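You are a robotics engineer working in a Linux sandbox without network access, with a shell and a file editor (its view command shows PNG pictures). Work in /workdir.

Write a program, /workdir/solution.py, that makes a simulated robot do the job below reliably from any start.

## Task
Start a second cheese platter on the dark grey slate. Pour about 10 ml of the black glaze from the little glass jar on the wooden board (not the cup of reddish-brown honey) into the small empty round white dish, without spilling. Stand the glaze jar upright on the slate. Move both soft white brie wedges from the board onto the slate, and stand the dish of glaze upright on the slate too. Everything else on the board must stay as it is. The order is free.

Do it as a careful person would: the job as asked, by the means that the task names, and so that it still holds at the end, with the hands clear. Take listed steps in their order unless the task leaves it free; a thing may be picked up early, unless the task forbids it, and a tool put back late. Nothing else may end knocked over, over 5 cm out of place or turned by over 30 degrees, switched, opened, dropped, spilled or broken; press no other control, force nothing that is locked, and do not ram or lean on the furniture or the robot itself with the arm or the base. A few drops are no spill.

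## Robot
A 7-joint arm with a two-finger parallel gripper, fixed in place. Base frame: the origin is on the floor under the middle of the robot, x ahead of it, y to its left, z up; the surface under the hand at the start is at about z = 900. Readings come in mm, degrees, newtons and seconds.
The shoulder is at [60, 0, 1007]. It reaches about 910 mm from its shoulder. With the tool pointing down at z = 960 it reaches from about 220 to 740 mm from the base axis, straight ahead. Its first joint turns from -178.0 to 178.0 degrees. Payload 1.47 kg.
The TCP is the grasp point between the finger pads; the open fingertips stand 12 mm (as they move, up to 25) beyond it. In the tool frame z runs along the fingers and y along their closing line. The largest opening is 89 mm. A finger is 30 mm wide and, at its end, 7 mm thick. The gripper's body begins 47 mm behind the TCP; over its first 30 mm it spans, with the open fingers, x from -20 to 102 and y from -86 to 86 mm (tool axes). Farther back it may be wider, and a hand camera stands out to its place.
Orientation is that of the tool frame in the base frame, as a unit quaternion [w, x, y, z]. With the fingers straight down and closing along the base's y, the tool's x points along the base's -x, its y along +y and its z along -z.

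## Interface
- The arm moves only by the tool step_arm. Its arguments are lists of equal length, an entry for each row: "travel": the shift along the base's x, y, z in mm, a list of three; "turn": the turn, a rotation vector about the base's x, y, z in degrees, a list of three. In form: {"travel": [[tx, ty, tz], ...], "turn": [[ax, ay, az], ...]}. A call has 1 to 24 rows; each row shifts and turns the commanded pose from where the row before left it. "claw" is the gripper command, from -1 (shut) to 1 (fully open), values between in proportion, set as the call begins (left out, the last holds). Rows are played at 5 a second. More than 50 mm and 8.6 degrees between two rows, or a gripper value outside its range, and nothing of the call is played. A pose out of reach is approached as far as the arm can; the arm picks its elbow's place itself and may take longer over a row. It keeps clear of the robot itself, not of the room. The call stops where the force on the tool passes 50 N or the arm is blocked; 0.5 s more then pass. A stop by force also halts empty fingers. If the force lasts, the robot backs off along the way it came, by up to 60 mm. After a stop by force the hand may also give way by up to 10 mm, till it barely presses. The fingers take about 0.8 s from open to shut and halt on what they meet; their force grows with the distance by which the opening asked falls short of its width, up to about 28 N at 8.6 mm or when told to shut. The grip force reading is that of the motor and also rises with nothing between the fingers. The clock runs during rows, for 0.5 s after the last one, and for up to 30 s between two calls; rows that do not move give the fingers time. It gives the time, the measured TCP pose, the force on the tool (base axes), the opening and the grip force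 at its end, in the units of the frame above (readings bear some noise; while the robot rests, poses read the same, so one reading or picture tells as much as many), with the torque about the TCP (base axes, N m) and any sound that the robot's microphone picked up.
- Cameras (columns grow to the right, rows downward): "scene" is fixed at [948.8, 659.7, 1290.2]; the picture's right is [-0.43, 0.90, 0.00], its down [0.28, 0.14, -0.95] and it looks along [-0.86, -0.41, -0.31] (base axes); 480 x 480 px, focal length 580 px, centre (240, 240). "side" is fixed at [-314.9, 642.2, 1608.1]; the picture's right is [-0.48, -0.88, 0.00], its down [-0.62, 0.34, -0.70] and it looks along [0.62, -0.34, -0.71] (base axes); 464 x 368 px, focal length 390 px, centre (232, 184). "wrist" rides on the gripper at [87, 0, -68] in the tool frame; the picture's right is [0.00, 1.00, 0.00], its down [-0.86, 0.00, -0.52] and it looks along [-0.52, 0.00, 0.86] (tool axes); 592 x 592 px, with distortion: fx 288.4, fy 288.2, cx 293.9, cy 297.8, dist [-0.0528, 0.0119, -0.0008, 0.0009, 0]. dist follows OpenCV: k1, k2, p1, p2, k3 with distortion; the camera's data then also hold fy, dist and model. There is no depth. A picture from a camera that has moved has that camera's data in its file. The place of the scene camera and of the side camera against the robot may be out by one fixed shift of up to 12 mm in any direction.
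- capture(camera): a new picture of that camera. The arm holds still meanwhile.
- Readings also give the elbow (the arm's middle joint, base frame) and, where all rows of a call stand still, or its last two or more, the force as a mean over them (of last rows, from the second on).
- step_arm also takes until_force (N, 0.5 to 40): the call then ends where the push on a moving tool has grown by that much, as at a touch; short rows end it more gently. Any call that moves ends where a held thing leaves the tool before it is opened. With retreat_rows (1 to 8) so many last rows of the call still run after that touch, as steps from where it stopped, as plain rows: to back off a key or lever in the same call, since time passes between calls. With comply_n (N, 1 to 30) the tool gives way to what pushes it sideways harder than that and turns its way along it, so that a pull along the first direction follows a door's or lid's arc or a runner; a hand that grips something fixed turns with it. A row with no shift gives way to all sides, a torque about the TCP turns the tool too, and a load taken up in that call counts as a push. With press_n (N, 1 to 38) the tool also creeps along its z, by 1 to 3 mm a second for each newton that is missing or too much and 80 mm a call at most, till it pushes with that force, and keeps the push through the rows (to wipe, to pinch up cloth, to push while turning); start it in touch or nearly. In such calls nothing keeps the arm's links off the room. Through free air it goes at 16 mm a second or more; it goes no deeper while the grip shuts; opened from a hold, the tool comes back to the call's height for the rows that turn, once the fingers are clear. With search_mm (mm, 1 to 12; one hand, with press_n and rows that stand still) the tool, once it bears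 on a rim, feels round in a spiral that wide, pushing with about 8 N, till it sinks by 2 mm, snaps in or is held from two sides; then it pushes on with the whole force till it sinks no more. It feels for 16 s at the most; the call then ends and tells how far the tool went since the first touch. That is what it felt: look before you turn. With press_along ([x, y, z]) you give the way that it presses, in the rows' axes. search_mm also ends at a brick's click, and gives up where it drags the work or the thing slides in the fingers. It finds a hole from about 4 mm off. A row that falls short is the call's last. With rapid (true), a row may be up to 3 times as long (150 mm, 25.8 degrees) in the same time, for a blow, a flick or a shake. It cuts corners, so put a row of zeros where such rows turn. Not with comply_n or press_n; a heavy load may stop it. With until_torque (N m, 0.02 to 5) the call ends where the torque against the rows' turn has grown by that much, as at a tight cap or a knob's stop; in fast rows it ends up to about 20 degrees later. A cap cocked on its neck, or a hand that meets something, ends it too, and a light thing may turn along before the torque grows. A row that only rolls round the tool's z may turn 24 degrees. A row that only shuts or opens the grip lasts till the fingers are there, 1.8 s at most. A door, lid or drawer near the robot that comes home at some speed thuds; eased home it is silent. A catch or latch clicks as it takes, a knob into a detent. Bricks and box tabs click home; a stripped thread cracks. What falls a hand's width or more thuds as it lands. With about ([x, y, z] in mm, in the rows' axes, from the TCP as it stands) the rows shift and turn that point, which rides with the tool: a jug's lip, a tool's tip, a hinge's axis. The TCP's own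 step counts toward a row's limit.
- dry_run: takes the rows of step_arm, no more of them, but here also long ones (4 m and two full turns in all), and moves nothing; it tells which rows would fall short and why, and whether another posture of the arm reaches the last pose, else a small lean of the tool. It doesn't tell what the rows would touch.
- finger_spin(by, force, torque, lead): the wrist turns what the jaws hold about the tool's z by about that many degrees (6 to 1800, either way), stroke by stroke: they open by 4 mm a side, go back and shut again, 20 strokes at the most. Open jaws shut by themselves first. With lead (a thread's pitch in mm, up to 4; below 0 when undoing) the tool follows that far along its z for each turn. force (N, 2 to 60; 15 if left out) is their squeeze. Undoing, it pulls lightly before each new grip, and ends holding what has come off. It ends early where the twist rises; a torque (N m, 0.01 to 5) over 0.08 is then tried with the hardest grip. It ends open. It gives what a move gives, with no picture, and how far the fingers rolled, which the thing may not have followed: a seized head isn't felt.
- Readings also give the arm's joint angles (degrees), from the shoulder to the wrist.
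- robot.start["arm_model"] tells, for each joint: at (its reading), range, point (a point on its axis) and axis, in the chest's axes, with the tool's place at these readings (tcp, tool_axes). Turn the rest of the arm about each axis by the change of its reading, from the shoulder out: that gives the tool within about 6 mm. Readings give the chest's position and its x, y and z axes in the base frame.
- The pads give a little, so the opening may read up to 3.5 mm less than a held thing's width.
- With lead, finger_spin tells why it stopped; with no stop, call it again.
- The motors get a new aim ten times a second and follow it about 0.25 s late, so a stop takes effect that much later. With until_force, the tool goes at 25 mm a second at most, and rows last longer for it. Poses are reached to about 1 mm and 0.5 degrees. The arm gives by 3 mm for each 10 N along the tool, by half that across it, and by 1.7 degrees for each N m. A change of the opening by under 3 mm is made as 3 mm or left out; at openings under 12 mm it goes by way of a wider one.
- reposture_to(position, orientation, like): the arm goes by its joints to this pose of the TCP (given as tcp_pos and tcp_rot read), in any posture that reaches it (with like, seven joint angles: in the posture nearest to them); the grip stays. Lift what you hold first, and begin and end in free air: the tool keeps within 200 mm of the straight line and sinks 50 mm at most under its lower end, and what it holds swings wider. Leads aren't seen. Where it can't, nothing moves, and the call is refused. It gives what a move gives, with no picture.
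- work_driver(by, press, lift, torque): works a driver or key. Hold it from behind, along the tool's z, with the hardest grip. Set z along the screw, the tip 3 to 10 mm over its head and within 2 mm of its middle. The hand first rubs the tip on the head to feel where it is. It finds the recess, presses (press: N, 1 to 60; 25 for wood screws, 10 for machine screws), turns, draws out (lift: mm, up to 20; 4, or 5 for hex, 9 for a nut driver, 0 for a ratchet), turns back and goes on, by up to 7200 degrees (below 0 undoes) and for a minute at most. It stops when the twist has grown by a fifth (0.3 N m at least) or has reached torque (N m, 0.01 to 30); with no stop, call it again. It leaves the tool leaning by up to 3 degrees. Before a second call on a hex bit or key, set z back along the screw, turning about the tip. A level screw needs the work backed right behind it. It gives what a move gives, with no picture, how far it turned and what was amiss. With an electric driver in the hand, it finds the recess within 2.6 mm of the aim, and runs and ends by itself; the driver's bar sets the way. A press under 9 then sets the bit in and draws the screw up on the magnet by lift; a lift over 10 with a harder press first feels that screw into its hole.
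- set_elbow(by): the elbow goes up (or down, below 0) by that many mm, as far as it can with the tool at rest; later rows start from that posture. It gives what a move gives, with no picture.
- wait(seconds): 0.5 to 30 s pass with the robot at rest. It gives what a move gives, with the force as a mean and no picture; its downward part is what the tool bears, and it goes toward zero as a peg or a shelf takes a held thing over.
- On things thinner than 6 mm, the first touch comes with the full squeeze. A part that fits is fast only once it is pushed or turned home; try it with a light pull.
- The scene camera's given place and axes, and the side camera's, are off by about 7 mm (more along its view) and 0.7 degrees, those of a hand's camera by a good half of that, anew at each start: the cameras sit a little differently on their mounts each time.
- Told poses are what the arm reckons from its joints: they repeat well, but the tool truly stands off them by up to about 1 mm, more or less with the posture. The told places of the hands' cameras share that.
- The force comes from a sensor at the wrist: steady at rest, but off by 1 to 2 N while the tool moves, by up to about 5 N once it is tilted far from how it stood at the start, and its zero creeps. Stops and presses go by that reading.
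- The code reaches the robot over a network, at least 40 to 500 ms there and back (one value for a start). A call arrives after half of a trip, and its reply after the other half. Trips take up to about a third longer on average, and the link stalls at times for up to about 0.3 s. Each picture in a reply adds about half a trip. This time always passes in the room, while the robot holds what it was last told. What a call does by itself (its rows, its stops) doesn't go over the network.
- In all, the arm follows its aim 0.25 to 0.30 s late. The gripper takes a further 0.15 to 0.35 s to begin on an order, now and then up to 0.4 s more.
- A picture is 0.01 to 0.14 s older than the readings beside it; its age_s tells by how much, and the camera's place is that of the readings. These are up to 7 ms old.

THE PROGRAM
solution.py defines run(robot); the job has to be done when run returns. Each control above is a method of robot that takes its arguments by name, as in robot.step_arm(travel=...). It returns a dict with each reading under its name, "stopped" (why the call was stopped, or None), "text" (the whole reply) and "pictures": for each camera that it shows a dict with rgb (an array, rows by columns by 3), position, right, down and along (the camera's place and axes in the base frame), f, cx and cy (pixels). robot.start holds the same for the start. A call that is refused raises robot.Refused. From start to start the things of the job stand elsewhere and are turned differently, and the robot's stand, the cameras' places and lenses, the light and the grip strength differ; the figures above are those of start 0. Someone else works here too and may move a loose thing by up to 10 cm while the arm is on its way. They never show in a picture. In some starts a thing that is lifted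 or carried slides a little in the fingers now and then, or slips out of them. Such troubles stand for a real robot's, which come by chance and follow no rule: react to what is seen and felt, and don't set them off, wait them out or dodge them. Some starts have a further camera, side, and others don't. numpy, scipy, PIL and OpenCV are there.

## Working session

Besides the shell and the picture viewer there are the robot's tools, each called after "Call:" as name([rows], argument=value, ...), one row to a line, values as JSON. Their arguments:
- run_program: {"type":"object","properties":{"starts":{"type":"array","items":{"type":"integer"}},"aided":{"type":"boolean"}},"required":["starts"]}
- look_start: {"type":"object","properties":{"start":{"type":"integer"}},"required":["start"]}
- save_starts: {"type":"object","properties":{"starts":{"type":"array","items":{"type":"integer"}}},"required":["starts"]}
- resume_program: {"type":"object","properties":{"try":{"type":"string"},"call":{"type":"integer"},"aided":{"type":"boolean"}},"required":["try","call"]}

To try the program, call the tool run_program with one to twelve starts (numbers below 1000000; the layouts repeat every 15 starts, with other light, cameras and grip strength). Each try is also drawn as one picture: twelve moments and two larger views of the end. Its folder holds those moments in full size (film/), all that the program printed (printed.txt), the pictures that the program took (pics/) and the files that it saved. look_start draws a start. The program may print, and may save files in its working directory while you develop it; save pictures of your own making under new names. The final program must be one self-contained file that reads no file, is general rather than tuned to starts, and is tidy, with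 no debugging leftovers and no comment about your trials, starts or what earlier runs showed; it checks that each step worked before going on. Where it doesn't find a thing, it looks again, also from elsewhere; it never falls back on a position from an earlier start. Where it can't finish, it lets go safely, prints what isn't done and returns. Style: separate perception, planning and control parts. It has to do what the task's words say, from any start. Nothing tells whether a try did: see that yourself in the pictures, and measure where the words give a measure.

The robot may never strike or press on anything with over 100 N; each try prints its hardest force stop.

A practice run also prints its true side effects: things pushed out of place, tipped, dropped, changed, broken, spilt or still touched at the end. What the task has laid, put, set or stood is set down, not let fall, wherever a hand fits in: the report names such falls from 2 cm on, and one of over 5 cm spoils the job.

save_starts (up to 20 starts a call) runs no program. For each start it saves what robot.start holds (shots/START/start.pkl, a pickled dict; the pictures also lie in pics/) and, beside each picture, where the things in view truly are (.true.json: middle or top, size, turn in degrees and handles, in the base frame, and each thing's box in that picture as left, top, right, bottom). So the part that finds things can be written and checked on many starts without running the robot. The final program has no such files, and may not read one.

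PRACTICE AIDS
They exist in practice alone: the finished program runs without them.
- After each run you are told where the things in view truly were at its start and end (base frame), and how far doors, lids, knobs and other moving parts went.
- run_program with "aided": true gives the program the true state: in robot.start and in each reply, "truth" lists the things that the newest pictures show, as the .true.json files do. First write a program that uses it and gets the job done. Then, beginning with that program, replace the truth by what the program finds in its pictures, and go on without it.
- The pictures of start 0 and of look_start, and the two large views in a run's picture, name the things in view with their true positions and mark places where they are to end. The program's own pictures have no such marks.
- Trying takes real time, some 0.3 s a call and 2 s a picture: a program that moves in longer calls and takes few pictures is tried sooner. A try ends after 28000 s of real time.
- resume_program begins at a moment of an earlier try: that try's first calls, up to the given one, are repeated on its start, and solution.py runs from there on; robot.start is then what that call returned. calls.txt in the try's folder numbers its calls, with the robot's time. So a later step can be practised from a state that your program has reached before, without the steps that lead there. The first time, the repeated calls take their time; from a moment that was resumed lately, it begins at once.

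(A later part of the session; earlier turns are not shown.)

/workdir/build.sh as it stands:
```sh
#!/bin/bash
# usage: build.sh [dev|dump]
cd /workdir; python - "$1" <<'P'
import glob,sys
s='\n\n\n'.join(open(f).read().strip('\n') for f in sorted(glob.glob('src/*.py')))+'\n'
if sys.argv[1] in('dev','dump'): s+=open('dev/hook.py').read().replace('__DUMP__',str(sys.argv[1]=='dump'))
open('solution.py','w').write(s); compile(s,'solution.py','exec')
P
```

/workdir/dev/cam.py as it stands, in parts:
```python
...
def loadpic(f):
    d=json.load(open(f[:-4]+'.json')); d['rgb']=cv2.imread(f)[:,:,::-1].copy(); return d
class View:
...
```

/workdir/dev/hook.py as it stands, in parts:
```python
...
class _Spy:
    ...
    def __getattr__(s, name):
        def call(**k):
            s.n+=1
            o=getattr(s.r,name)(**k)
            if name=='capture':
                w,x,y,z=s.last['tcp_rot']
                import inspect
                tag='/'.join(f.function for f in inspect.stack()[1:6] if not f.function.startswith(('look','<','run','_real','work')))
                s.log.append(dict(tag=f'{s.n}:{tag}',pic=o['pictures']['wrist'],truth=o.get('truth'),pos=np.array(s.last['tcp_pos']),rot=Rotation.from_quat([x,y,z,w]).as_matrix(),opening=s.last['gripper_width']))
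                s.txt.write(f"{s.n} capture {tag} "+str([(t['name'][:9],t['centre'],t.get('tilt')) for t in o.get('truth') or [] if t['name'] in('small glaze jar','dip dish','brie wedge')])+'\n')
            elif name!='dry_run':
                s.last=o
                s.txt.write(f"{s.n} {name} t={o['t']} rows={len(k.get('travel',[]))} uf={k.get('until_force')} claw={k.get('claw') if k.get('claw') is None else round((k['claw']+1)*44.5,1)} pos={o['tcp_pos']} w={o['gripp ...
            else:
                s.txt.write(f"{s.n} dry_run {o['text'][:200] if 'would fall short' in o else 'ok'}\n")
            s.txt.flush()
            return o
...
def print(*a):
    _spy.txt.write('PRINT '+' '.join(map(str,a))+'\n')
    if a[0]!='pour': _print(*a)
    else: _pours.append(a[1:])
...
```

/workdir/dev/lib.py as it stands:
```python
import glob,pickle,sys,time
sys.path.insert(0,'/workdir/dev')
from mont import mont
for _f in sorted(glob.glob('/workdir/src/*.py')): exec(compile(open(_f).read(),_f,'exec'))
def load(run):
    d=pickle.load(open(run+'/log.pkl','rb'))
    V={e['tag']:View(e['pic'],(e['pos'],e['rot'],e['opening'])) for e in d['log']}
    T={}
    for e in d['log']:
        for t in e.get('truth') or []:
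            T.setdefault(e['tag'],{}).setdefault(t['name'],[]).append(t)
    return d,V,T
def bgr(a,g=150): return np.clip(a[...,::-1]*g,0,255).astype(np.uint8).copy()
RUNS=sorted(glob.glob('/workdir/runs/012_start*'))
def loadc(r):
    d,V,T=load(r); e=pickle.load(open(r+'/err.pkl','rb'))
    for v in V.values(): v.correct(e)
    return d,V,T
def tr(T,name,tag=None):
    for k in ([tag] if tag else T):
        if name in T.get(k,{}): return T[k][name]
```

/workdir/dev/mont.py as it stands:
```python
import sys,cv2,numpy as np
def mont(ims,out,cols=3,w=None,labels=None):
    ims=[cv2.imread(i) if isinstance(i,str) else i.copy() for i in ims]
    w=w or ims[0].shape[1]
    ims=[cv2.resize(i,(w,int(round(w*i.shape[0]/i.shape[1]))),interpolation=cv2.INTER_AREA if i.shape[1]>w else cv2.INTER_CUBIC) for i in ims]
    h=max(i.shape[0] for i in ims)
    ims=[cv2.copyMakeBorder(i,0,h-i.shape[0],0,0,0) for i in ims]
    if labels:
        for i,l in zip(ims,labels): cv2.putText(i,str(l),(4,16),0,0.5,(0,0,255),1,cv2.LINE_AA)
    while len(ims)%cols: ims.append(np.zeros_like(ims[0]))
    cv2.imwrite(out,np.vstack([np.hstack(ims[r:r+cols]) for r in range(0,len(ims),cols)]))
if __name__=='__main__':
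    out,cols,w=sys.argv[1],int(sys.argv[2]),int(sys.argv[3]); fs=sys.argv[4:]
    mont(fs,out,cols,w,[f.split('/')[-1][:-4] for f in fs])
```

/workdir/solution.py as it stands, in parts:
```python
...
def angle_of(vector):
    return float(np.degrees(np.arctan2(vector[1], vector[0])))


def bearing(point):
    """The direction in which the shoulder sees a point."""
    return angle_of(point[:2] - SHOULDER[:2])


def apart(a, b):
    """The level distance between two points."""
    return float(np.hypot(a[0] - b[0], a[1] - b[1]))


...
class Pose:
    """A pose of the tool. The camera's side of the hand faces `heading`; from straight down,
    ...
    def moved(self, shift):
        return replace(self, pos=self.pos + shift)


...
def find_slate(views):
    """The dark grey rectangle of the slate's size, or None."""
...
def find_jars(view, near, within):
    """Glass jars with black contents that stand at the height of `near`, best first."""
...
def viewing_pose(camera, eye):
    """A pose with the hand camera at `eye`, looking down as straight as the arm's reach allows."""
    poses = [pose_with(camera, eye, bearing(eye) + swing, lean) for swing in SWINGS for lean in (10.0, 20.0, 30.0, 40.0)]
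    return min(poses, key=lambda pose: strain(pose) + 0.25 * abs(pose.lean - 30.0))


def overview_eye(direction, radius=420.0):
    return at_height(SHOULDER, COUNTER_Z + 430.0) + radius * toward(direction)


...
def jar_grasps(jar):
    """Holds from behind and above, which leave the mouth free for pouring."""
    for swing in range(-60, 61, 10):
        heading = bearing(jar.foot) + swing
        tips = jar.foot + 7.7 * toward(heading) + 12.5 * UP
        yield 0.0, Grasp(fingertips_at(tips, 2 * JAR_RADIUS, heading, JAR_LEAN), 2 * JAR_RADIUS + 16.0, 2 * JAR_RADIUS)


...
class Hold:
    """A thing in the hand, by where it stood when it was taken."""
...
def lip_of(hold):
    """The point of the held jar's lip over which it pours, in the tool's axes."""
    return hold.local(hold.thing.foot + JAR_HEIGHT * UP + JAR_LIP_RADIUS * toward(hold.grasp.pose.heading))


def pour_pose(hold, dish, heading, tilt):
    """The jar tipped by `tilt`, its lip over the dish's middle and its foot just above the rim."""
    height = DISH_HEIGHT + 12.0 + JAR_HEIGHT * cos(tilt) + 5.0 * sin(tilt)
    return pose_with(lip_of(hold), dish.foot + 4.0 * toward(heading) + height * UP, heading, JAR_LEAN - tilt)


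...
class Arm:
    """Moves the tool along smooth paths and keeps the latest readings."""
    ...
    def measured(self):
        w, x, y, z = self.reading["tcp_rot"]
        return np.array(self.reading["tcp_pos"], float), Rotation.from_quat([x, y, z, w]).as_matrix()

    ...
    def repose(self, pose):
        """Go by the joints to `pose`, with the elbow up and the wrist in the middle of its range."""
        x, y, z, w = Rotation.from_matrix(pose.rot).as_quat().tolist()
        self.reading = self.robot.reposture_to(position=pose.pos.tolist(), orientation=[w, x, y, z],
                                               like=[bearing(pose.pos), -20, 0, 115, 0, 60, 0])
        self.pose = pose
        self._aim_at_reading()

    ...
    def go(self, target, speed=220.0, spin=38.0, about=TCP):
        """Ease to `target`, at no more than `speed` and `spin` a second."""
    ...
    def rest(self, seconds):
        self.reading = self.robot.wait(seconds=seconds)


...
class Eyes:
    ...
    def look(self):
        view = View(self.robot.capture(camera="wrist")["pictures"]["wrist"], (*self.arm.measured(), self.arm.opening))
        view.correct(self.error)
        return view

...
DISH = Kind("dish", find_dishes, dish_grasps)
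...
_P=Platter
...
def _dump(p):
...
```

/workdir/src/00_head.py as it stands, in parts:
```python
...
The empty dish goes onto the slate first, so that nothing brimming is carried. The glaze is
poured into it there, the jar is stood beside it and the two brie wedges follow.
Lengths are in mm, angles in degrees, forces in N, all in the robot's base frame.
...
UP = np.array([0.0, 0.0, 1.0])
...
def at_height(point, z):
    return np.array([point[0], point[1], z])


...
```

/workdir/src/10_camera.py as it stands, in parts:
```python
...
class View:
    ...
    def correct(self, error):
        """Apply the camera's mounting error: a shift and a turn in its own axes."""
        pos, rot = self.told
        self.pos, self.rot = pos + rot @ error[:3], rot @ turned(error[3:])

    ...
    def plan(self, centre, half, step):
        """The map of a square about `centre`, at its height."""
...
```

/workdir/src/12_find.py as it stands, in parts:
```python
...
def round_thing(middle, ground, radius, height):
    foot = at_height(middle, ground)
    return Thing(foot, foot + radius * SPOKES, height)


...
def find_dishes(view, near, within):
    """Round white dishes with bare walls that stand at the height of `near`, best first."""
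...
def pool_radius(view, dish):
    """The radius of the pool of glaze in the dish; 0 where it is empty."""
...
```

View /workdir/runs/013_start30/film.png

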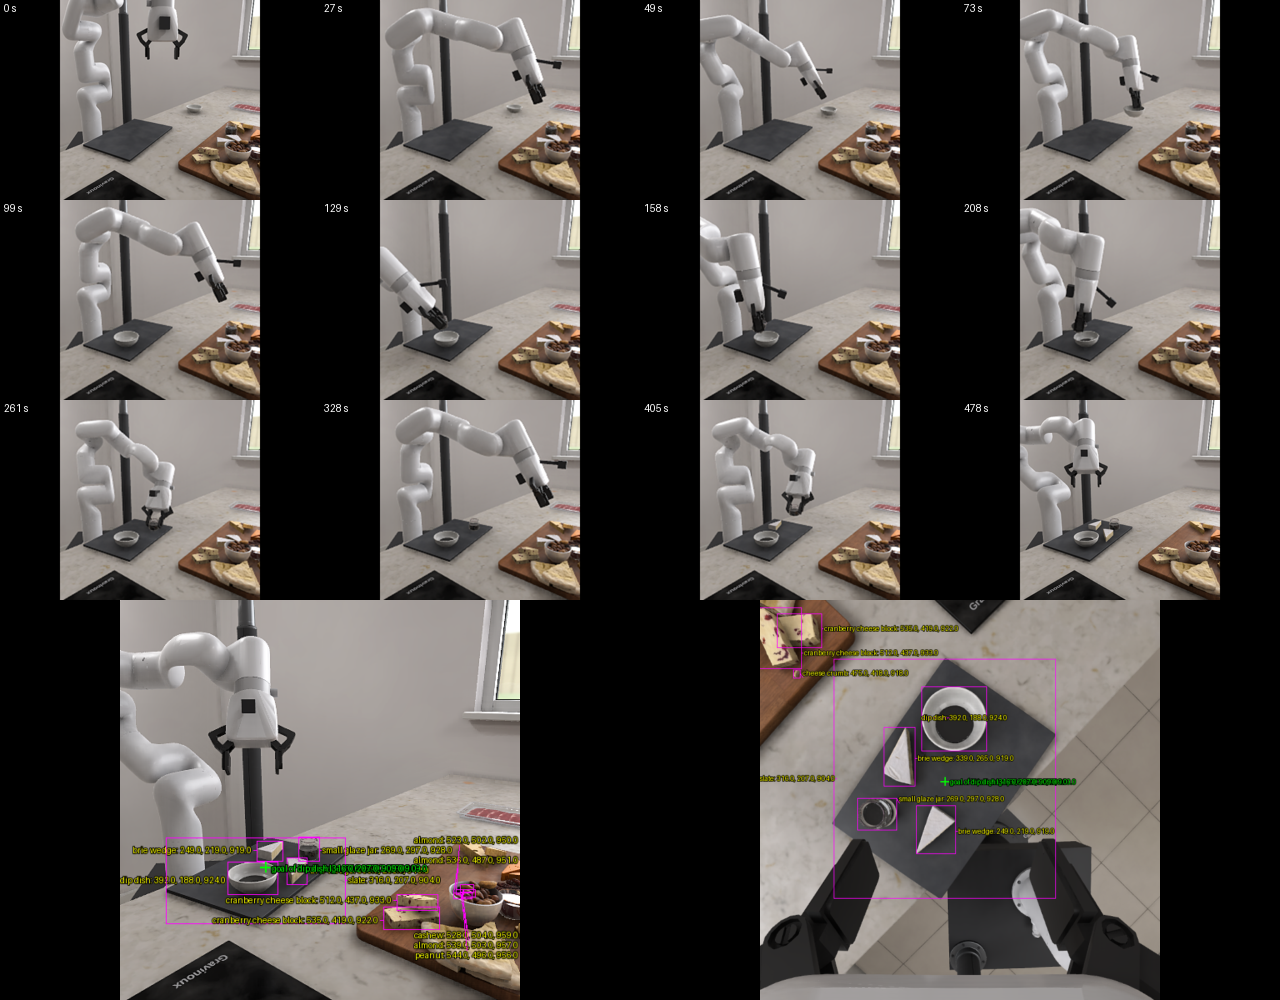

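```bash
cd /workdir; cut -c1-230 runs/013_start30/trace.txt | grep -v "dry_run ok" | sed -e 's/uf=None //; s/claw=None //; s/stop=None//; s/small gla/J/; s/dip dish/D/; s/brie wedg/W/g; s/\.0//g' | sed -n '18,75p'
```

```text
18 capture locate/pick [('J', [371, 579, 935], 0), ('D', [37, 535, 915], 0), ('W', [451, 514, 926], None), ('W', [439, 560, 926], None)]
20 step_arm t=33.4 rows=2 pos=[40.5, 493.7, 1015.9] w=88.8 g=0 F=[-0.7, -0.1, 0] j=[89, -16, 3, 137, 2, 29, -2]   ["joints allow a turn about the tool's z of"]
21 step_arm t=35.6 rows=6 pos=[-5.2, 527.2, 1033.5] w=88.8 g=0 F=[-0.2, 0.5, -0.6] j=[88, 0, 15, 110, -20, 58, 18]   ["joints allow a turn about the tool's z of"]
22 step_arm t=37 rows=3 pos=[-5.6, 526.4, 987.7] w=88.8 g=0.1 F=[-0.3, 0.1, -0.4] j=[87, 2, 16, 116, -22, 52, 21]   ["joints allow a turn about the tool's z of"]
23 capture pick/bring [('J', [371, 579, 935], 0), ('D', [73, 494, 915], 0), ('W', [451, 514, 926], None), ('W', [439, 560, 926], None)]
PRINT Trying again: the dish is no longer where it was.
24 step_arm t=38.7 rows=2 pos=[-5, 526.9, 1016.2] w=88.8 g=0.2 F=[-0.4, -0.1, -0.4] j=[87, 1, 16, 112, -20, 56, 19]   ["joints allow a turn about the tool's z of"]
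25 step_arm t=40.2 rows=3 pos=[-5.2, 526.4, 1066.1] w=88.8 g=0.1 F=[-0.3, 0, -0.3] j=[87, 0, 17, 106, -18, 63, 16]   ["joints allow a turn about the tool's z of"]
26 reposture_to t=42.6 rows=0 pos=[251.6, 187.5, 1097.1] w=88.8 g=0 F=[0.1, 0.2, -0.8] j=[27, -64, 22, 146, 0, 72, 42]   []
27 capture inspect_slate [('J', [371, 579, 935], 0), ('D', [73, 494, 915], 0), ('W', [451, 514, 926], None), ('W', [439, 560, 926], None)]
28 reposture_to t=45.7 rows=0 pos=[40.1, 493.3, 1065.6] w=88.8 g=0.1 F=[-0.8, -0.3, 0.2] j=[89, -18, 3, 131, 1, 38, -1]   []
29 step_arm t=47.3 rows=4 pos=[40.4, 492.3, 1008.9] w=88.8 g=0.1 F=[-0.9, -0.2, 0.1] j=[89, -15, 3, 138, 3, 28, -2]   ["joints allow a turn about the tool's z of"]
30 capture locate/pick [('J', [371, 579, 935], 0), ('D', [73, 494, 915], 0), ('W', [451, 514, 926], None), ('W', [439, 560, 926], None)]
31 step_arm t=49.3 rows=3 pos=[73, 451.2, 1009.5] w=88.8 g=0.1 F=[-0.7, 0, 0] j=[86, -24, 2, 145, 2, 29, -1]   ["joints allow a turn about the tool's z of"]
32 capture locate/pick [('J', [371, 579, 935], 0), ('D', [73, 494, 915], 0), ('W', [451, 514, 926], None), ('W', [439, 560, 926], None)]
34 step_arm t=51.5 rows=2 pos=[72.8, 451.3, 1016.4] w=88.8 g=0.1 F=[-0.8, -0.2, 0] j=[86, -24, 2, 144, 2, 30, -1]   ["joints allow a turn about the tool's z of"]
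35 step_arm t=53.5 rows=6 pos=[29.4, 488.5, 1034.2] w=88.8 g=0 F=[-0.3, -0.1, -0.4] j=[82, -8, 18, 119, -16, 57, 17]   ["joints allow a turn about the tool's z of"]
36 step_arm t=55 rows=3 pos=[28.9, 488, 988.2] w=88.8 g=0 F=[-0.1, -0.1, -0.3] j=[81, -6, 18, 124, -18, 50, 19]   ["joints allow a turn about the tool's z of"]
37 capture pick/bring [('J', [371, 579, 935], 0), ('D', [73, 494, 915], 0), ('W', [451, 514, 926], None), ('W', [439, 560, 926], None)]
38 step_arm t=57.6 rows=2 claw=26 pos=[29.2, 488, 988.3] w=26.1 g=0.2 F=[-0.1, 0, -0.3] j=[81, -6, 18, 124, -18, 50, 19]   ["joints allow a turn about the tool's z of"]
39 step_arm t=62.2 rows=19 uf=4 pos=[29.4, 487.8, 942.6] w=26.1 g=0.2 F=[-0.1, -0.2, -0.2] j=[80, -3, 19, 129, -22, 43, 23]   ["joints allow a turn about the tool's z of"]
40 step_arm t=64.1 rows=2 claw=0 pos=[29.5, 487.9, 943] w=6.3 g=27.6 F=[0.1, 0, 0.3] j=[80, -3, 19, 129, -22, 43, 23]   ["joints allow a turn about the tool's z of"]
41 step_arm t=66.7 rows=9 pos=[28.8, 487.9, 1013.4] w=6.3 g=27.7 F=[-0.2, 0, -1.2] j=[80, -7, 19, 122, -17, 54, 18]   ["joints allow a turn about the tool's z of"]
43 step_arm t=68.6 rows=2 pos=[28.9, 487.9, 1013.2] w=6.3 g=27.2 F=[-0.2, 0, -1.2] j=[80, -7, 19, 122, -17, 54, 18]   ["joints allow a turn about the tool's z of"]
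44 step_arm t=72.9 rows=17 pos=[245.5, 391.9, 1013.3] w=5.9 g=28 F=[0, 0, -1.3] j=[69, -18, 3, 132, -19, 55, 20]   ["joints allow a turn about the tool's z of"]
45 step_arm t=77.1 rows=17 pos=[366.8, 221.1, 1013.4] w=5.9 g=27.1 F=[0.2, 0.3, -1.1] j=[55, -29, -8, 140, -25, 60, 27]   ["joints allow a turn about the tool's z of"]
46 step_arm t=78.4 rows=2 pos=[366.7, 221.2, 1013.3] w=5.9 g=27.1 F=[0.2, 0.3, -1] j=[55, -29, -8, 140, -25, 60, 27]   ["joints allow a turn about the tool's z of"]
47 step_arm t=79.6 rows=2 pos=[366.7, 221.2, 1013.3] w=5.9 g=27.8 F=[0.3, 0.3, -1.1] j=[55, -29, -8, 140, -25, 60, 27]   ["joints allow a turn about the tool's z of"]
48 step_arm t=81.9 rows=7 pos=[367.2, 221.2, 966.2] w=5.9 g=27.6 F=[0.2, 0.2, -1.2] j=[53, -26, -9, 146, -27, 52, 29]   ["joints allow a turn about the tool's z of"]
49 step_arm t=86.2 rows=16 uf=3 pos=[367.2, 221.9, 952.1] w=5.9 g=27.6 F=[0.4, 0.5, -0.3] j=[53, -25, -8, 147, -28, 50, 30] stop=stopped in row 16: the force on the tool changed by as much as was asked; the commanded p
50 step_arm t=87.8 rows=2 claw=26 pos=[367.2, 221.9, 952.1] w=26.1 g=0.1 F=[0.4, 0.2, -0.3] j=[53, -25, -8, 147, -28, 50, 30]   ["joints allow a turn about the tool's z of"]
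51 step_arm t=90.2 rows=7 pos=[367, 221, 996.9] w=26.1 g=0.1 F=[0.2, 0.1, -0.4] j=[53, -28, -8, 142, -25, 57, 27]   ["joints allow a turn about the tool's z of"]
52 step_arm t=91.8 rows=4 pos=[367.4, 221.5, 1065.9] w=26.1 g=0 F=[0.3, 0, -0.5] j=[53, -30, -6, 132, -22, 68, 23]   ["joints allow a turn about the tool's z of"]
53 reposture_to t=93.6 rows=0 pos=[250.6, 186.8, 1096.8] w=26.1 g=0 F=[0.1, 0.3, -0.7] j=[27, -64, 22, 147, 0, 73, 43]   []
54 step_arm t=95.9 rows=2 claw=89 pos=[250.7, 187.4, 1096.6] w=88.8 g=0 F=[0.5, 0.2, -0.7] j=[27, -64, 22, 147, 0, 72, 43]   ["joints allow a turn about the tool's z of"]
55 capture inspect_slate [('J', [371, 579, 935], 0), ('D', [392, 188, 924], 0), ('W', [451, 514, 926], None), ('W', [439, 560, 926], None)]
56 reposture_to t=99.2 rows=0 pos=[352.2, 540.6, 1066] w=88.8 g=0 F=[-0.3, -0.1, -0.2] j=[57, 5, 5, 106, -1, 39, 0]   []
57 step_arm t=100.8 rows=4 pos=[352.8, 539.2, 1008.7] w=88.8 g=0 F=[-0.3, 0, -0.3] j=[56, 7, 5, 113, -2, 29, 1]   ["joints allow a turn about the tool's z of"]
58 capture locate/pick [('J', [371, 579, 935], 0), ('D', [392, 188, 924], 0), ('W', [451, 514, 926], None), ('W', [439, 560, 926], None)]
60 step_arm t=102.9 rows=2 pos=[353, 539.3, 1016.3] w=88.8 g=0 F=[-0.4, 0.2, -0.5] j=[56, 7, 5, 113, -2, 30, 1]   ["joints allow a turn about the tool's z of"]
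61 step_arm t=105.8 rows=10 pos=[364.9, 574.5, 1036.8] w=88.8 g=0.1 F=[0, 0.4, -1] j=[78, 15, -10, 99, -39, 44, 71]   ["joints allow a turn about the tool's z of"]
62 step_arm t=107.2 rows=3 pos=[364.8, 573.9, 990.8] w=88.8 g=0 F=[0, 0.3, -1] j=[78, 18, -10, 102, -42, 39, 76]   ["joints allow a turn about the tool's z of"]
63 capture pick/bring [('J', [371, 579, 935], 0), ('D', [392, 188, 924], 0), ('W', [451, 514, 926], None), ('W', [439, 560, 926], None)]
64 step_arm t=109.5 rows=2 claw=58 pos=[364.7, 574, 991.3] w=58.1 g=0.1 F=[0, 0.3, -1] j=[78, 18, -10, 102, -42, 39, 76]   ["joints allow a turn about the tool's z of"]
65 step_arm t=114.2 rows=19 uf=4 pos=[364.8, 573.9, 945.7] w=58.1 g=0 F=[0.1, 0.4, -0.9] j=[78, 21, -12, 105, -46, 34, 81]   ["joints allow a turn about the tool's z of"]
66 step_arm t=116.6 rows=2 claw=0 pos=[364.7, 574.1, 946] w=42.2 g=27.9 F=[0.2, 0.2, -0.8] j=[78, 21, -12, 105, -46, 34, 81]   ["joints allow a turn about the tool's z of"]
67 step_arm t=119.1 rows=8 pos=[364.4, 573.7, 1000.1] w=42.2 g=27.5 F=[0.1, 0.4, -1.8] j=[77, 17, -10, 102, -42, 40, 75]   ["joints allow a turn about the tool's z of"]
69 step_arm t=120.7 rows=2 pos=[364.6, 573.6, 999.9] w=42.2 g=27.9 F=[0.2, 0.4, -1.9] j=[77, 17, -10, 102, -42, 40, 75]   ["joints allow a turn about the tool's z of"]
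70 step_arm t=124.7 rows=16 pos=[425.5, 355.9, 999.9] w=42.2 g=28.1 F=[-0.5, 0.2, -1.1] j=[79, -16, -36, 144, 0, 10, -15]   ["joints allow a turn about the tool's z of"]
71 step_arm t=128.7 rows=16 pos=[391.7, 165.2, 1000.3] w=42.2 g=28.2 F=[-0.7, -0.2, -0.6] j=[74, -54, -58, 147, -10, 50, -61]   ["joints allow a turn about the tool's z of"]
72 step_arm t=130.4 rows=4 pos=[391.8, 165.3, 980.3] w=42.2 g=27.6 F=[-1, -0.1, -0.6] j=[74, -54, -61, 149, -10, 48, -63]   ["joints allow a turn about the tool's z of"]
73 step_arm t=134.7 rows=17 pos=[391.8, 164.8, 990.2] w=42.2 g=28.4 F=[-0.2, 0, -0.7] j=[73, -38, -47, 140, -15, 60, -52]   ["joints allow a turn about the tool's z of"]
74 wait t=138.9 rows=0 pos=[391.8, 164.8, 990.2] w=42.2 g=27.6 F=[-0.2, 0, -0.6] j=[73, -38, -47, 140, -15, 60, -52]   []
75 capture pour/bring [('J', [392, 168, 978], 24), ('D', [392, 188, 924], 0), ('W', [451, 514, 926], None), ('W', [439, 560, 926], None)]
PRINT pour 24 7.5
76 step_arm t=140.9 rows=3 pos=[392.4, 164.9, 990.3] w=42.2 g=27.4 F=[-0.1, -0.1, -0.4] j=[73, -37, -46, 138, -15, 62, -51]   ["joints allow a turn about the tool's z of"]
77 wait t=145.1 rows=0 pos=[392.4, 164.9, 990.3] w=42.2 g=27.6 F=[-0.2, -0.1, -0.5] j=[73, -37, -46, 138, -15, 62, -51]   []
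78 capture pour/bring [('J', [393, 168, 978], 26), ('D', [392, 188, 924], 0), ('W', [451, 514, 926], None), ('W', [439, 560, 926], None)]
```

```bash
cd /workdir; cat > tr.sh <<'E'
#!/bin/bash
grep -v "dry_run ok" $1/trace.txt | sed -e 's/uf=None //; s/claw=None //; s/stop=None//; s/small gla/J/; s/dip dish/D/; s/brie wedg/W/g; s/\.0\b//g; s/\["joints allow.*//; s/step_arm/sa/; s/, None//g; s/ \[\]$//; s/, /,/g' | cut -c1-${2:-170}
E
chmod +x tr.sh; ./tr.sh runs/013_start30 | awk '$1+0>112' | grep -E "claw|uf=|capture" | head -60; cat > dev/pools.py <<'E'
from lib import *
def show(run,out='/workdir/tmp/a.png'):
    d,V,T=loadc(run); ims=[]; lab=[]
    for k,v in V.items():
        if 'pour' in k or 'inspect' in k:
            t=tr(T,'dip dish',k)
            D=find_dishes(v,at_height(t[0]['centre'],909),20) if t else None
            if not D: continue
            r=pool_radius(v,D[0]); p=v.plan(D[0].foot+10*UP,50,0.5); im=bgr(p.rgb,200)
            cv2.circle(im,(100,100),int(r/0.5),(0,255,0),1); ims.append(im); j=tr(T,'small glaze jar',k); lab.append(f"{k[:3]} {j[0]['tilt'] if j else ''} r{r:.1f}")
    return ims,lab
if __name__=='__main__':
    I,L=[],[]
    for r in sys.argv[1:]:
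        i,l=show(r); I+=i; L+=l
    mont(I,'/workdir/tmp/a.png',8,200,L)
E
cd dev; python pools.py ../runs/013_start30
```

```text
114 capture pour/bring [('J',[393,166,979],55),('D',[392,188,924],0),('W',[451,514,926]),('W',[439,560,926])]
117 capture pour/bring [('J',[393,167,979],57),('D',[392,188,924],0),('W',[451,514,926]),('W',[439,560,926])]
129 sa t=261.4 rows=16 uf=3 pos=[262.3,297.7,939.3] w=42.2 g=27.3 F=[1,0.4,-0.3] j=[15,-28,59,144,-20,57,106] stop=stopped in row 16: the force on the tool changed by as 
130 sa t=263.3 rows=2 claw=58 pos=[262.3,297.8,939.3] w=58.1 g=0 F=[1,0.6,-0.6] j=[15,-28,59,144,-20,57,106]   
134 sa t=271.2 rows=2 claw=89 pos=[250.2,187.8,1096.7] w=88.8 g=0 F=[0.7,0.2,-0.7] j=[42,-60,15,146,-11,74,54]   
135 capture inspect_slate [('J',[269,295,928],0),('D',[392,188,924],0),('W',[451,514,926]),('W',[439,560,926])]
137 capture locate/pick [('J',[269,295,928],0),('D',[392,188,924],0),('W',[451,514,926]),('W',[439,560,926])]
140 capture _search/locate [('J',[269,295,928],0),('D',[392,188,924],0),('W',[451,514,926]),('W',[439,560,926])]
142 capture locate/pick [('J',[269,295,928],0),('D',[392,188,924],0),('W',[451,514,926]),('W',[439,560,926])]
144 capture locate/pick [('J',[269,295,928],0),('D',[392,188,924],0),('W',[451,514,926]),('W',[439,560,926])]
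149 capture pick/bring [('J',[269,295,928],0),('D',[392,188,924],0),('W',[451,514,926]),('W',[439,560,926])]
150 sa t=292.6 rows=2 claw=58 pos=[261.2,293.9,984.8] w=58.1 g=0.1 F=[0.8,0.3,-0.7] j=[31,-40,41,151,-17,49,82]   
151 sa t=297.4 rows=19 uf=4 pos=[261.6,294.5,938.9] w=58.1 g=0.1 F=[0.7,0.2,-0.9] j=[27,-37,46,156,-19,42,88]   
152 sa t=299.6 rows=2 claw=0 pos=[261.5,294.6,939.1] w=42.2 g=27.4 F=[0.7,0.3,-0.8] j=[27,-37,46,156,-19,42,88]   
160 sa t=314.9 rows=16 uf=3 pos=[263.5,298.3,939.2] w=42.2 g=27.5 F=[0.8,0.5,-0.3] j=[14,-28,59,143,-19,57,106] stop=stopped in row 16: the force on the tool changed by a
161 sa t=316.6 rows=2 claw=58 pos=[263.5,298.3,939.2] w=58.1 g=0.1 F=[0.7,0.5,-0.7] j=[14,-28,59,143,-19,57,106]   
165 sa t=324.3 rows=2 claw=89 pos=[249.9,187.4,1096.7] w=88.8 g=0.1 F=[0.9,0.4,-0.7] j=[41,-60,15,146,-11,74,54]   
166 capture inspect_slate [('J',[270,296,928],0),('D',[392,188,924],0),('W',[451,514,926]),('W',[439,560,926])]
169 capture locate/pick [('J',[270,296,928],0),('D',[392,188,924],0),('W',[451,514,926]),('W',[439,560,926])]
171 capture locate/pick [('J',[270,296,928],0),('D',[392,188,924],0),('W',[451,514,926]),('W',[439,560,926])]
176 capture pick/bring [('J',[270,296,928],0),('D',[392,188,924],0),('W',[451,514,926]),('W',[439,560,926])]
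177 sa t=340.4 rows=2 claw=49.5 pos=[442.3,493.3,990.8] w=50.2 g=0.1 F=[0.4,-0.1,-0.1] j=[52,18,0,95,0,52,-2]   
178 sa t=345.1 rows=19 uf=4 pos=[443,493.4,945.5] w=50.2 g=0 F=[0.2,0,0] j=[52,20,0,99,0,45,-2]   
179 sa t=346.7 rows=2 claw=37.5 pos=[442.9,493.3,945.4] w=38 g=0 F=[0.2,0,0] j=[52,20,0,99,0,45,-2]   
180 sa t=348.1 rows=2 claw=34.3 pos=[442.8,493.3,945.7] w=34.6 g=2.8 F=[0,-0.1,0.4] j=[52,20,0,99,0,45,-2]   
181 sa t=349.3 rows=2 claw=37.5 pos=[442.8,493.3,945.6] w=38 g=0 F=[0.2,0.1,-0.1] j=[52,20,0,99,0,45,-2]   
182 sa t=350.8 rows=2 claw=32.3 pos=[442.7,493.3,946] w=33.7 g=4.3 F=[-0.3,0.1,0.7] j=[52,20,0,99,0,45,-2]   
190 sa t=369.3 rows=16 uf=3 pos=[266,204.9,938.8] w=33.3 g=3.9 F=[0.1,-0.1,1.3] j=[48,-35,-12,154,9,62,-96] stop=stopped in row 16: the force on the tool changed by as mu
191 sa t=371 rows=2 claw=49.5 pos=[266,204.9,938.8] w=49.2 g=0.1 F=[0,-0.1,0.4] j=[48,-36,-12,154,9,62,-96]   
195 sa t=380.4 rows=2 claw=89 pos=[250,186.9,1097] w=88.8 g=0.1 F=[0.6,0.3,-0.7] j=[27,-64,22,147,0,73,42]   
196 capture inspect_slate [('J',[270,296,928],0),('D',[392,188,924],0),('W',[249,219,919]),('W',[439,560,926])]
198 capture locate/pick [('J',[270,296,928],0),('D',[392,188,924],0),('W',[249,219,919]),('W',[439,560,926])]
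203 capture pick/bring [('J',[270,296,928],0),('D',[392,188,924],0),('W',[249,219,919]),('W',[439,560,926])]
204 sa t=391.8 rows=2 claw=58 pos=[262.7,295.3,984.6] w=58.1 g=0 F=[0.8,0.4,-0.9] j=[21,-47,50,152,-4,47,73]   
205 sa t=396.4 rows=19 uf=4 pos=[262.3,295.3,938.9] w=58.1 g=0.1 F=[0.9,0.4,-0.7] j=[20,-42,54,156,-9,40,81]   
206 sa t=398.8 rows=2 claw=0 pos=[262.3,295.4,939.3] w=41.9 g=27.5 F=[0.9,0.5,-0.6] j=[20,-42,54,156,-9,40,81]   
214 sa t=414.4 rows=16 uf=3 pos=[262.8,299.6,939.4] w=41.9 g=27.9 F=[1,0.3,-0.4] j=[14,-28,59,143,-20,57,106] stop=stopped in row 16: the force on the tool changed by as 
215 sa t=416.1 rows=2 claw=58 pos=[262.8,299.6,939.4] w=57.8 g=0 F=[0.9,0.3,-0.6] j=[14,-28,59,143,-20,57,106]   
219 sa t=423.9 rows=2 claw=89 pos=[249.7,187.3,1097] w=88.4 g=0 F=[0.6,0.5,-0.6] j=[42,-60,15,146,-11,74,54]   
220 capture inspect_slate [('J',[269,297,928],0),('D',[392,188,924],0),('W',[249,219,919]),('W',[439,560,926])]
223 capture locate/pick [('J',[269,297,928],0),('D',[392,188,924],0),('W',[249,219,919]),('W',[439,560,926])]
228 capture pick/bring [('J',[269,297,928],0),('D',[392,188,924],0),('W',[249,219,919]),('W',[439,560,926])]
229 sa t=438.2 rows=2 claw=48.6 pos=[426.5,558.8,992] w=48.5 g=0 F=[0.3,0.1,-0.2] j=[62,30,-4,76,-8,62,40]   
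230 sa t=442.8 rows=19 uf=4 pos=[426.8,558.6,946.1] w=48.5 g=0.1 F=[0.3,0.1,-0.1] j=[62,31,-4,81,-9,56,42]   
231 sa t=444.8 rows=2 claw=36.6 pos=[426.7,558.5,946.2] w=36.3 g=0.3 F=[0.2,0.3,0] j=[62,31,-4,81,-8,56,42]   
232 sa t=446.6 rows=2 claw=33.4 pos=[426.6,558.5,946.4] w=34.3 g=2.8 F=[0.1,0.1,0.3] j=[62,31,-4,81,-8,56,42]   
233 sa t=448.3 rows=2 claw=36.6 pos=[426.6,558.5,946.4] w=37.6 g=0.1 F=[0.4,0.2,-0.1] j=[62,31,-4,81,-8,56,42]   
234 sa t=450 rows=2 claw=31.4 pos=[426.5,558.4,946.7] w=33.7 g=5.2 F=[0.2,-0.1,0.5] j=[62,31,-4,81,-8,56,42]   
242 sa t=468.2 rows=16 uf=3 pos=[326.3,267.5,939.3] w=33.7 g=4.7 F=[0.4,0,1] j=[57,-24,-7,148,-19,47,59] stop=stopped in row 16: the force on the tool changed by as much 
243 sa t=470.1 rows=2 claw=48.6 pos=[326.3,267.5,939.3] w=48.5 g=0.1 F=[0.6,0.2,0] j=[57,-24,-7,148,-19,47,59]   
247 sa t=477.8 rows=2 claw=89 pos=[250,187.3,1097.1] w=88.4 g=0 F=[0.5,0.3,-0.5] j=[56,-57,7,146,-21,77,64]   
248 capture inspect_slate [('J',[269,297,928],0),('D',[392,188,924],0),('W',[249,219,919]),('W',[339,265,919])]
```

View /workdir/tmp/a.png

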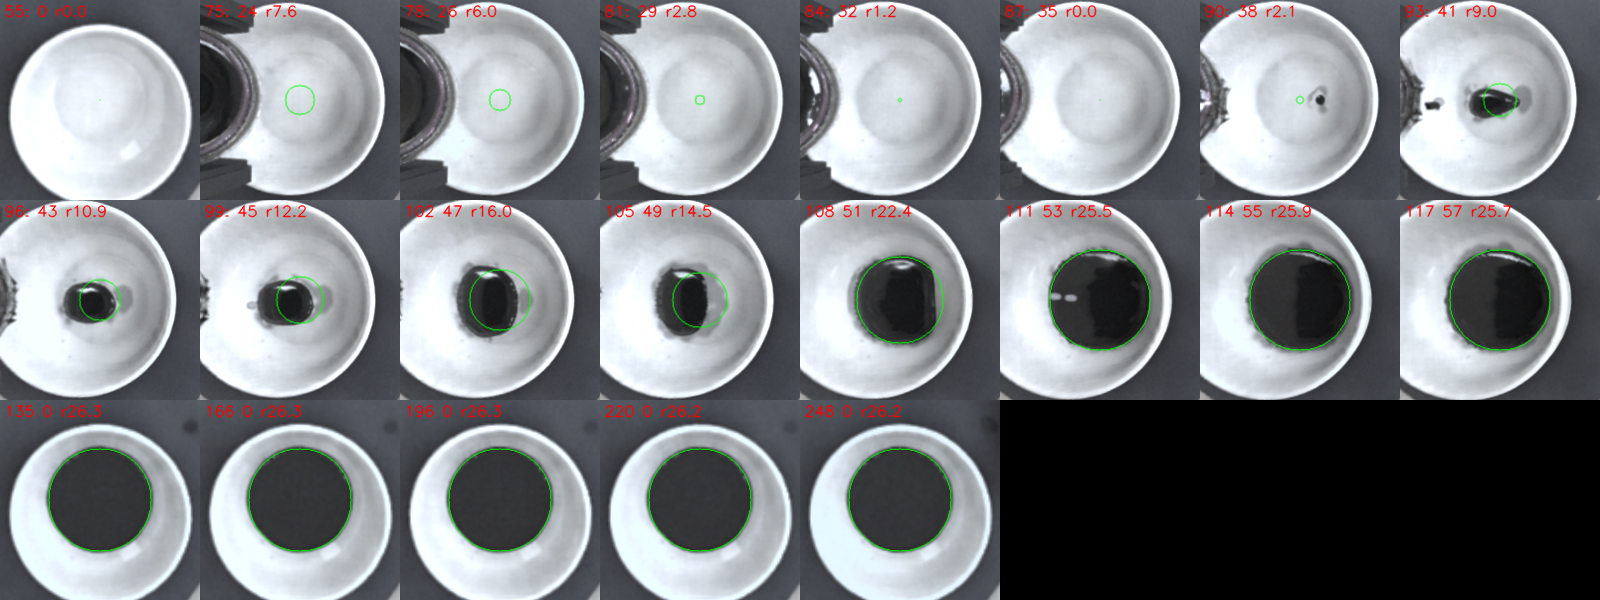

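```bash
cd /workdir/dev; cat > t7.py <<'E'
from lib import *
d,V,T=loadc('../runs/013_start30'); ims=[];lab=[]
for k,v in V.items():
    if int(k.split(':')[0]) in (58,63,135,140,142,144,149,166,196,198,220,248):
        j=tr(T,'small glaze jar',k)[0]['centre']; p=v.plan(at_height(j,j[2]+19.5),40,0.4); ims.append(bgr(p.rgb,260)); lab.append(k[:3]+' '+str([round(apart(x.foot,j),1) for x in find_jars(v,at_height(j,j[2]-19),100)]))
mont(ims,'../tmp/a.png',6,250,lab)
E
python t7.py; cd ..; cat > dev/dumponly.py <<'E'
def run(robot):
    p=_P(robot); a=p.arm
    pos,rot=a.measured(); b=bearing(pos)
    a.repose(viewing_pose(p.eyes.mount,overview_eye(b)))
    p.eyes.error=np.array(ERR); p.slate=find_slate([p.eyes.look()]); p.hints[DISH]=np.array(DISHAT); p.board=np.array(BOARD)
    _dump(p)
E
python - <<'E'
import pickle
e=pickle.load(open('/workdir/runs/013_start30/err.pkl','rb'))
s=open('/workdir/solution.py').read()+f"\nERR={e.tolist()}\nDISHAT=[392,188,909.]\nBOARD=[430,590,916.]\n"+open('/workdir/dev/dumponly.py').read()
open('/workdir/solution.py','w').write(s)
E
```

```text
(no output)
```

View /workdir/tmp/a.png

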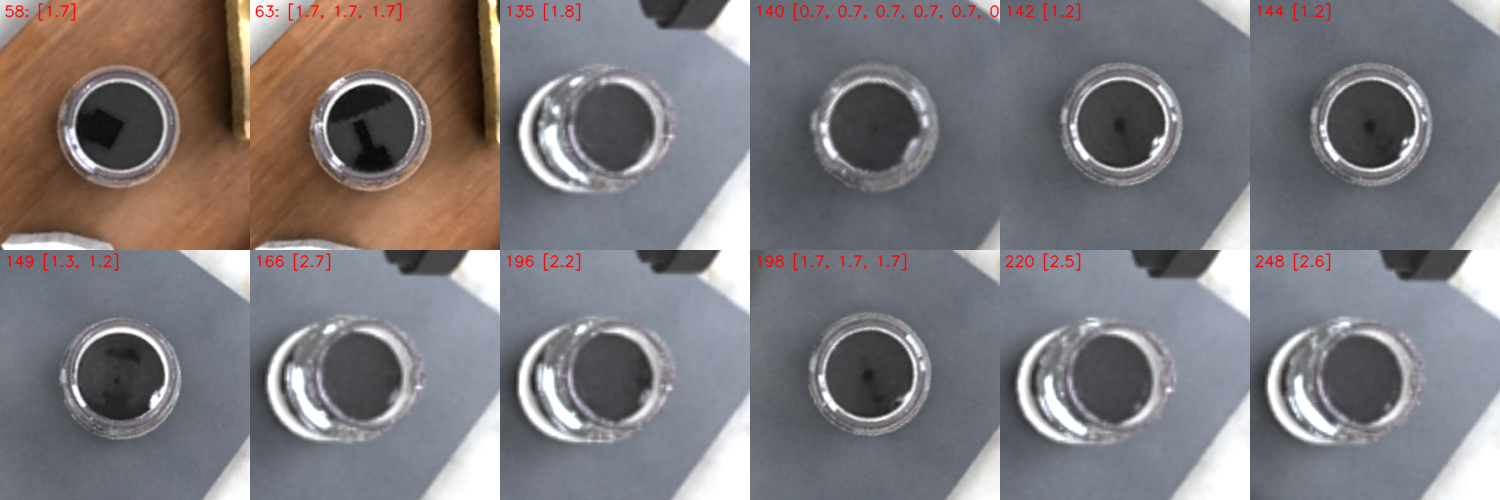

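Call:
resume_program(try="013_start30", call=135)

```text
start 30: the program ran to its end; ended at 321 s after 17 calls; force stops 0; side effects: dip dish tipped; spilled 8 ml or g; dip dish is still touched; something was spilt; picture: runs/014_start30/film.png
truly, at the start (base frame, mm): small glaze jar middle [371.0, 579.0, 935.0], turned -45.0 degrees; dip dish middle [37.0, 535.0, 915.0], turned -28.0 degrees; slate top [316.0, 207.0, 909.0], turned 144.0 degrees; brie wedge middle [451.0, 514.0, 926.0]; brie wedge middle [439.0, 560.0, 926.0]; slate middle [316.0, 207.0, 904.0], turned 144.0 degrees; cranberry cheese block middle [512.0, 437.0, 933.0], turned -47.0 degrees; cranberry cheese block middle [535.0, 419.0, 922.0], turned -45.0 degrees; cashew middle [528.0, 504.0, 959.0], turned 46.0 degrees; almond middle [536.0, 487.0, 951.0], turned 159.0 degrees; almond middle [523.0, 502.0, 950.0], turned -107.0 degrees; almond middle [522.0, 521.0, 959.0], turned 50.0 degrees; almond middle [539.0, 503.0, 957.0], turned 42.0 degrees; peanut middle [516.0, 518.0, 952.0], turned -96.0 degrees; peanut middle [544.0, 496.0, 956.0], turned 56.0 degrees; peanut middle [533.0, 516.0, 962.0], turned 41.0 degrees
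truly, at the end (base frame, mm): small glaze jar middle [269.0, 295.0, 928.0], turned -92.0 degrees; dip dish middle [8.0, 474.0, 1025.0], turned -131.0 degrees; slate top [316.0, 207.0, 909.0], turned 144.0 degrees; brie wedge middle [451.0, 514.0, 926.0]; brie wedge middle [439.0, 560.0, 926.0]; emmental wedge middle [320.0, 630.0, 924.0], turned -45.0 degrees; emmental wedge middle [344.0, 657.0, 935.0], turned -44.0 degrees; slate middle [316.0, 207.0, 904.0], turned 144.0 degrees; cured ham slice middle [-23.0, 831.0, 904.0], its own corners [[29.0, 814.0, 904.0], [-40.0, 876.0, 904.0], [-71.0, 848.0, 904.0], [-2.0, 777.0, 904.0]], 100% lying open; cured ham slice middle [-7.0, 855.0, 905.0], its own corners [[45.0, 839.0, 904.0], [-34.0, 905.0, 904.0], [-57.0, 870.0, 906.0], [11.0, 806.0, 905.0]], 100% lying open; cheddar wedge middle [416.0, 666.0, 924.0], turned -45.0 degrees; cured ham slice middle [17.0, 871.0, 905.0], its own corners [[70.0, 850.0, 904.0], [-2.0, 925.0, 904.0], [-29.0, 889.0, 906.0], [33.0, 824.0, 906.0]], 100% lying open; ham tray middle [26.0, 882.0, 908.0], turned 46.0 degrees; cured ham slice middle [39.0, 889.0, 905.0], its own corners [[90.0, 871.0, 904.0], [19.0, 940.0, 904.0], [-9.0, 903.0, 906.0], [57.0, 841.0, 906.0]], 100% lying open
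truly, parts that move: hob power key slides from 0 (shut) to 2 (open) mm: -0 at the start, -0 to -0 on the way, -0 at the end; hob minus key slides from 0 (shut) to 2 (open) mm: -0 at the start, -0 to -0 on the way, -0 at the end
```

```bash
cd /workdir; ls runs/014_start30/film; python - <<'E'
import cv2
im=cv2.imread('/workdir/runs/014_start30/film.png'); print(im.shape); cv2.imwrite('/workdir/tmp/a.png',im[600:])
E
```

```text
00_0s.png
01_20s.png
02_37s.png
03_62s.png
04_78s.png
05_99s.png
06_121s.png
07_147s.png
08_183s.png
09_235s.png
10_277s.png
11_321s.png
(1000, 1280, 3)
```

View /workdir/tmp/a.png

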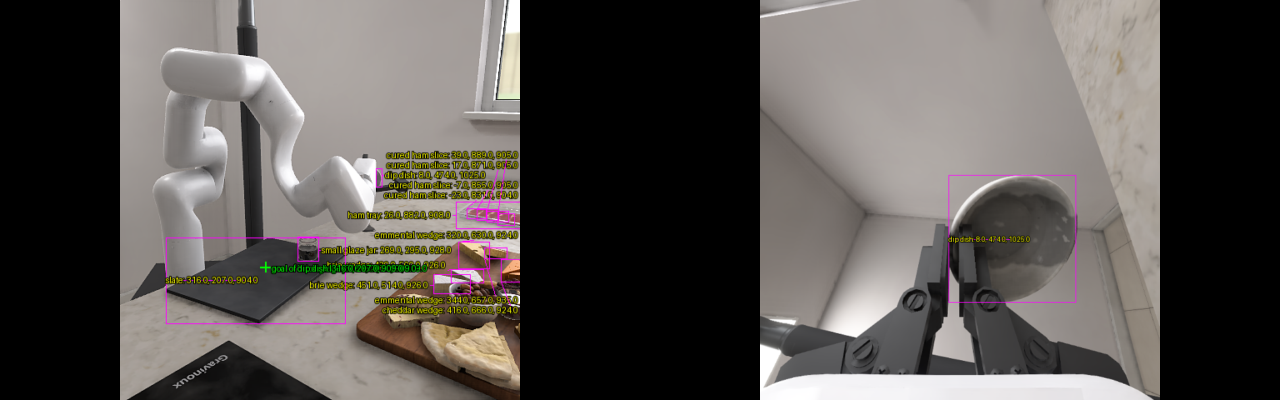

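```bash
cd /workdir/dev; cat > t8.py <<'E'
from lib import *
from cam import loadpic
e=np.load('/workdir/tmp/x9.npy'); ims=[]; lab=[]
F=sorted(glob.glob('/workdir/runs/011_start9/pics/*wrist.png'))[-30:]
D=round_thing([371.9,313.5],909.,42.5,29.5)
for i,f in enumerate(F):
    if i%6 not in (0,3,5): continue
    v=View(loadpic(f)); v.correct(e)
    p=v.plan(D.foot+10*UP,45,0.3); im=bgr(p.rgb,220)
    ims.append(im); lab.append(f'{[50,54,58,62,66][i//6]} r{pool_radius(v,D):.1f}')
d,V,T=loadc('../runs/013_start30'); D=round_thing([392,188],909.,42.5,29.5)
for k,v in V.items():
    if int(k.split(':')[0]) in (117,135,142):
        ims.append(bgr(v.plan(D.foot+10*UP,45,0.3).rgb,220)); lab.append(k[:3]+f' r{pool_radius(v,D):.1f}')
mont(ims,'/workdir/tmp/a.png',6,266,lab)
E
python t8.py
```

```text
(no output)
```

View /workdir/tmp/a.png

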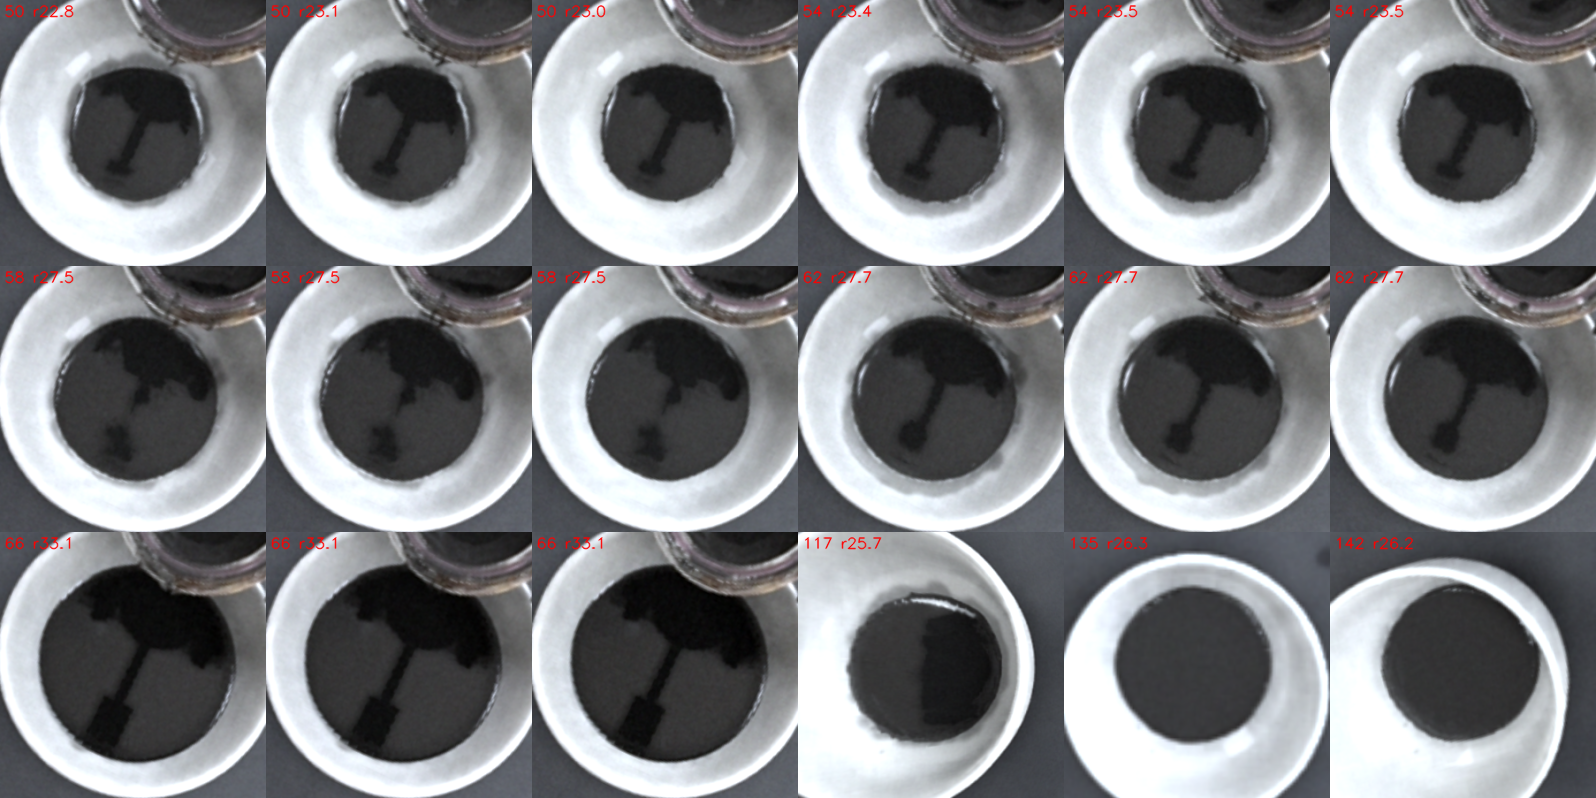

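```bash
cd /workdir; cat > dev/sidepour.py <<'E'
def run(robot):
    a=Arm(robot); pos,rot=a.measured(); h=angle_of(rot[:,2])
    a.pose=Pose(pos,h,40.0)
    jar=round_thing([0,0],916.,21,39); g=next(g for c,g in jar_grasps(jar)); hold=Hold(jar,g)
    dish=round_thing(SIDE,909.,42.5,29.5)
    a.go(pour_pose(hold,dish,h,0).moved(20*UP),speed=80)
    for tilt in TILTS:
        a.go(pour_pose(hold,dish,h,tilt),speed=60,spin=12,about=lip_of(hold)); a.rest(3.5); a.rest(0.6)
    a.go(pour_pose(hold,dish,h,20),speed=60,spin=25,about=lip_of(hold)); a.rest(3)
E
./build.sh dev; (echo "SIDE=[320,260]; TILTS=[24,26,29,32,35,38,41,43,45,47,49,51,53,55,57]"; cat dev/sidepour.py) >> solution.py
```

```text
(no output)
```

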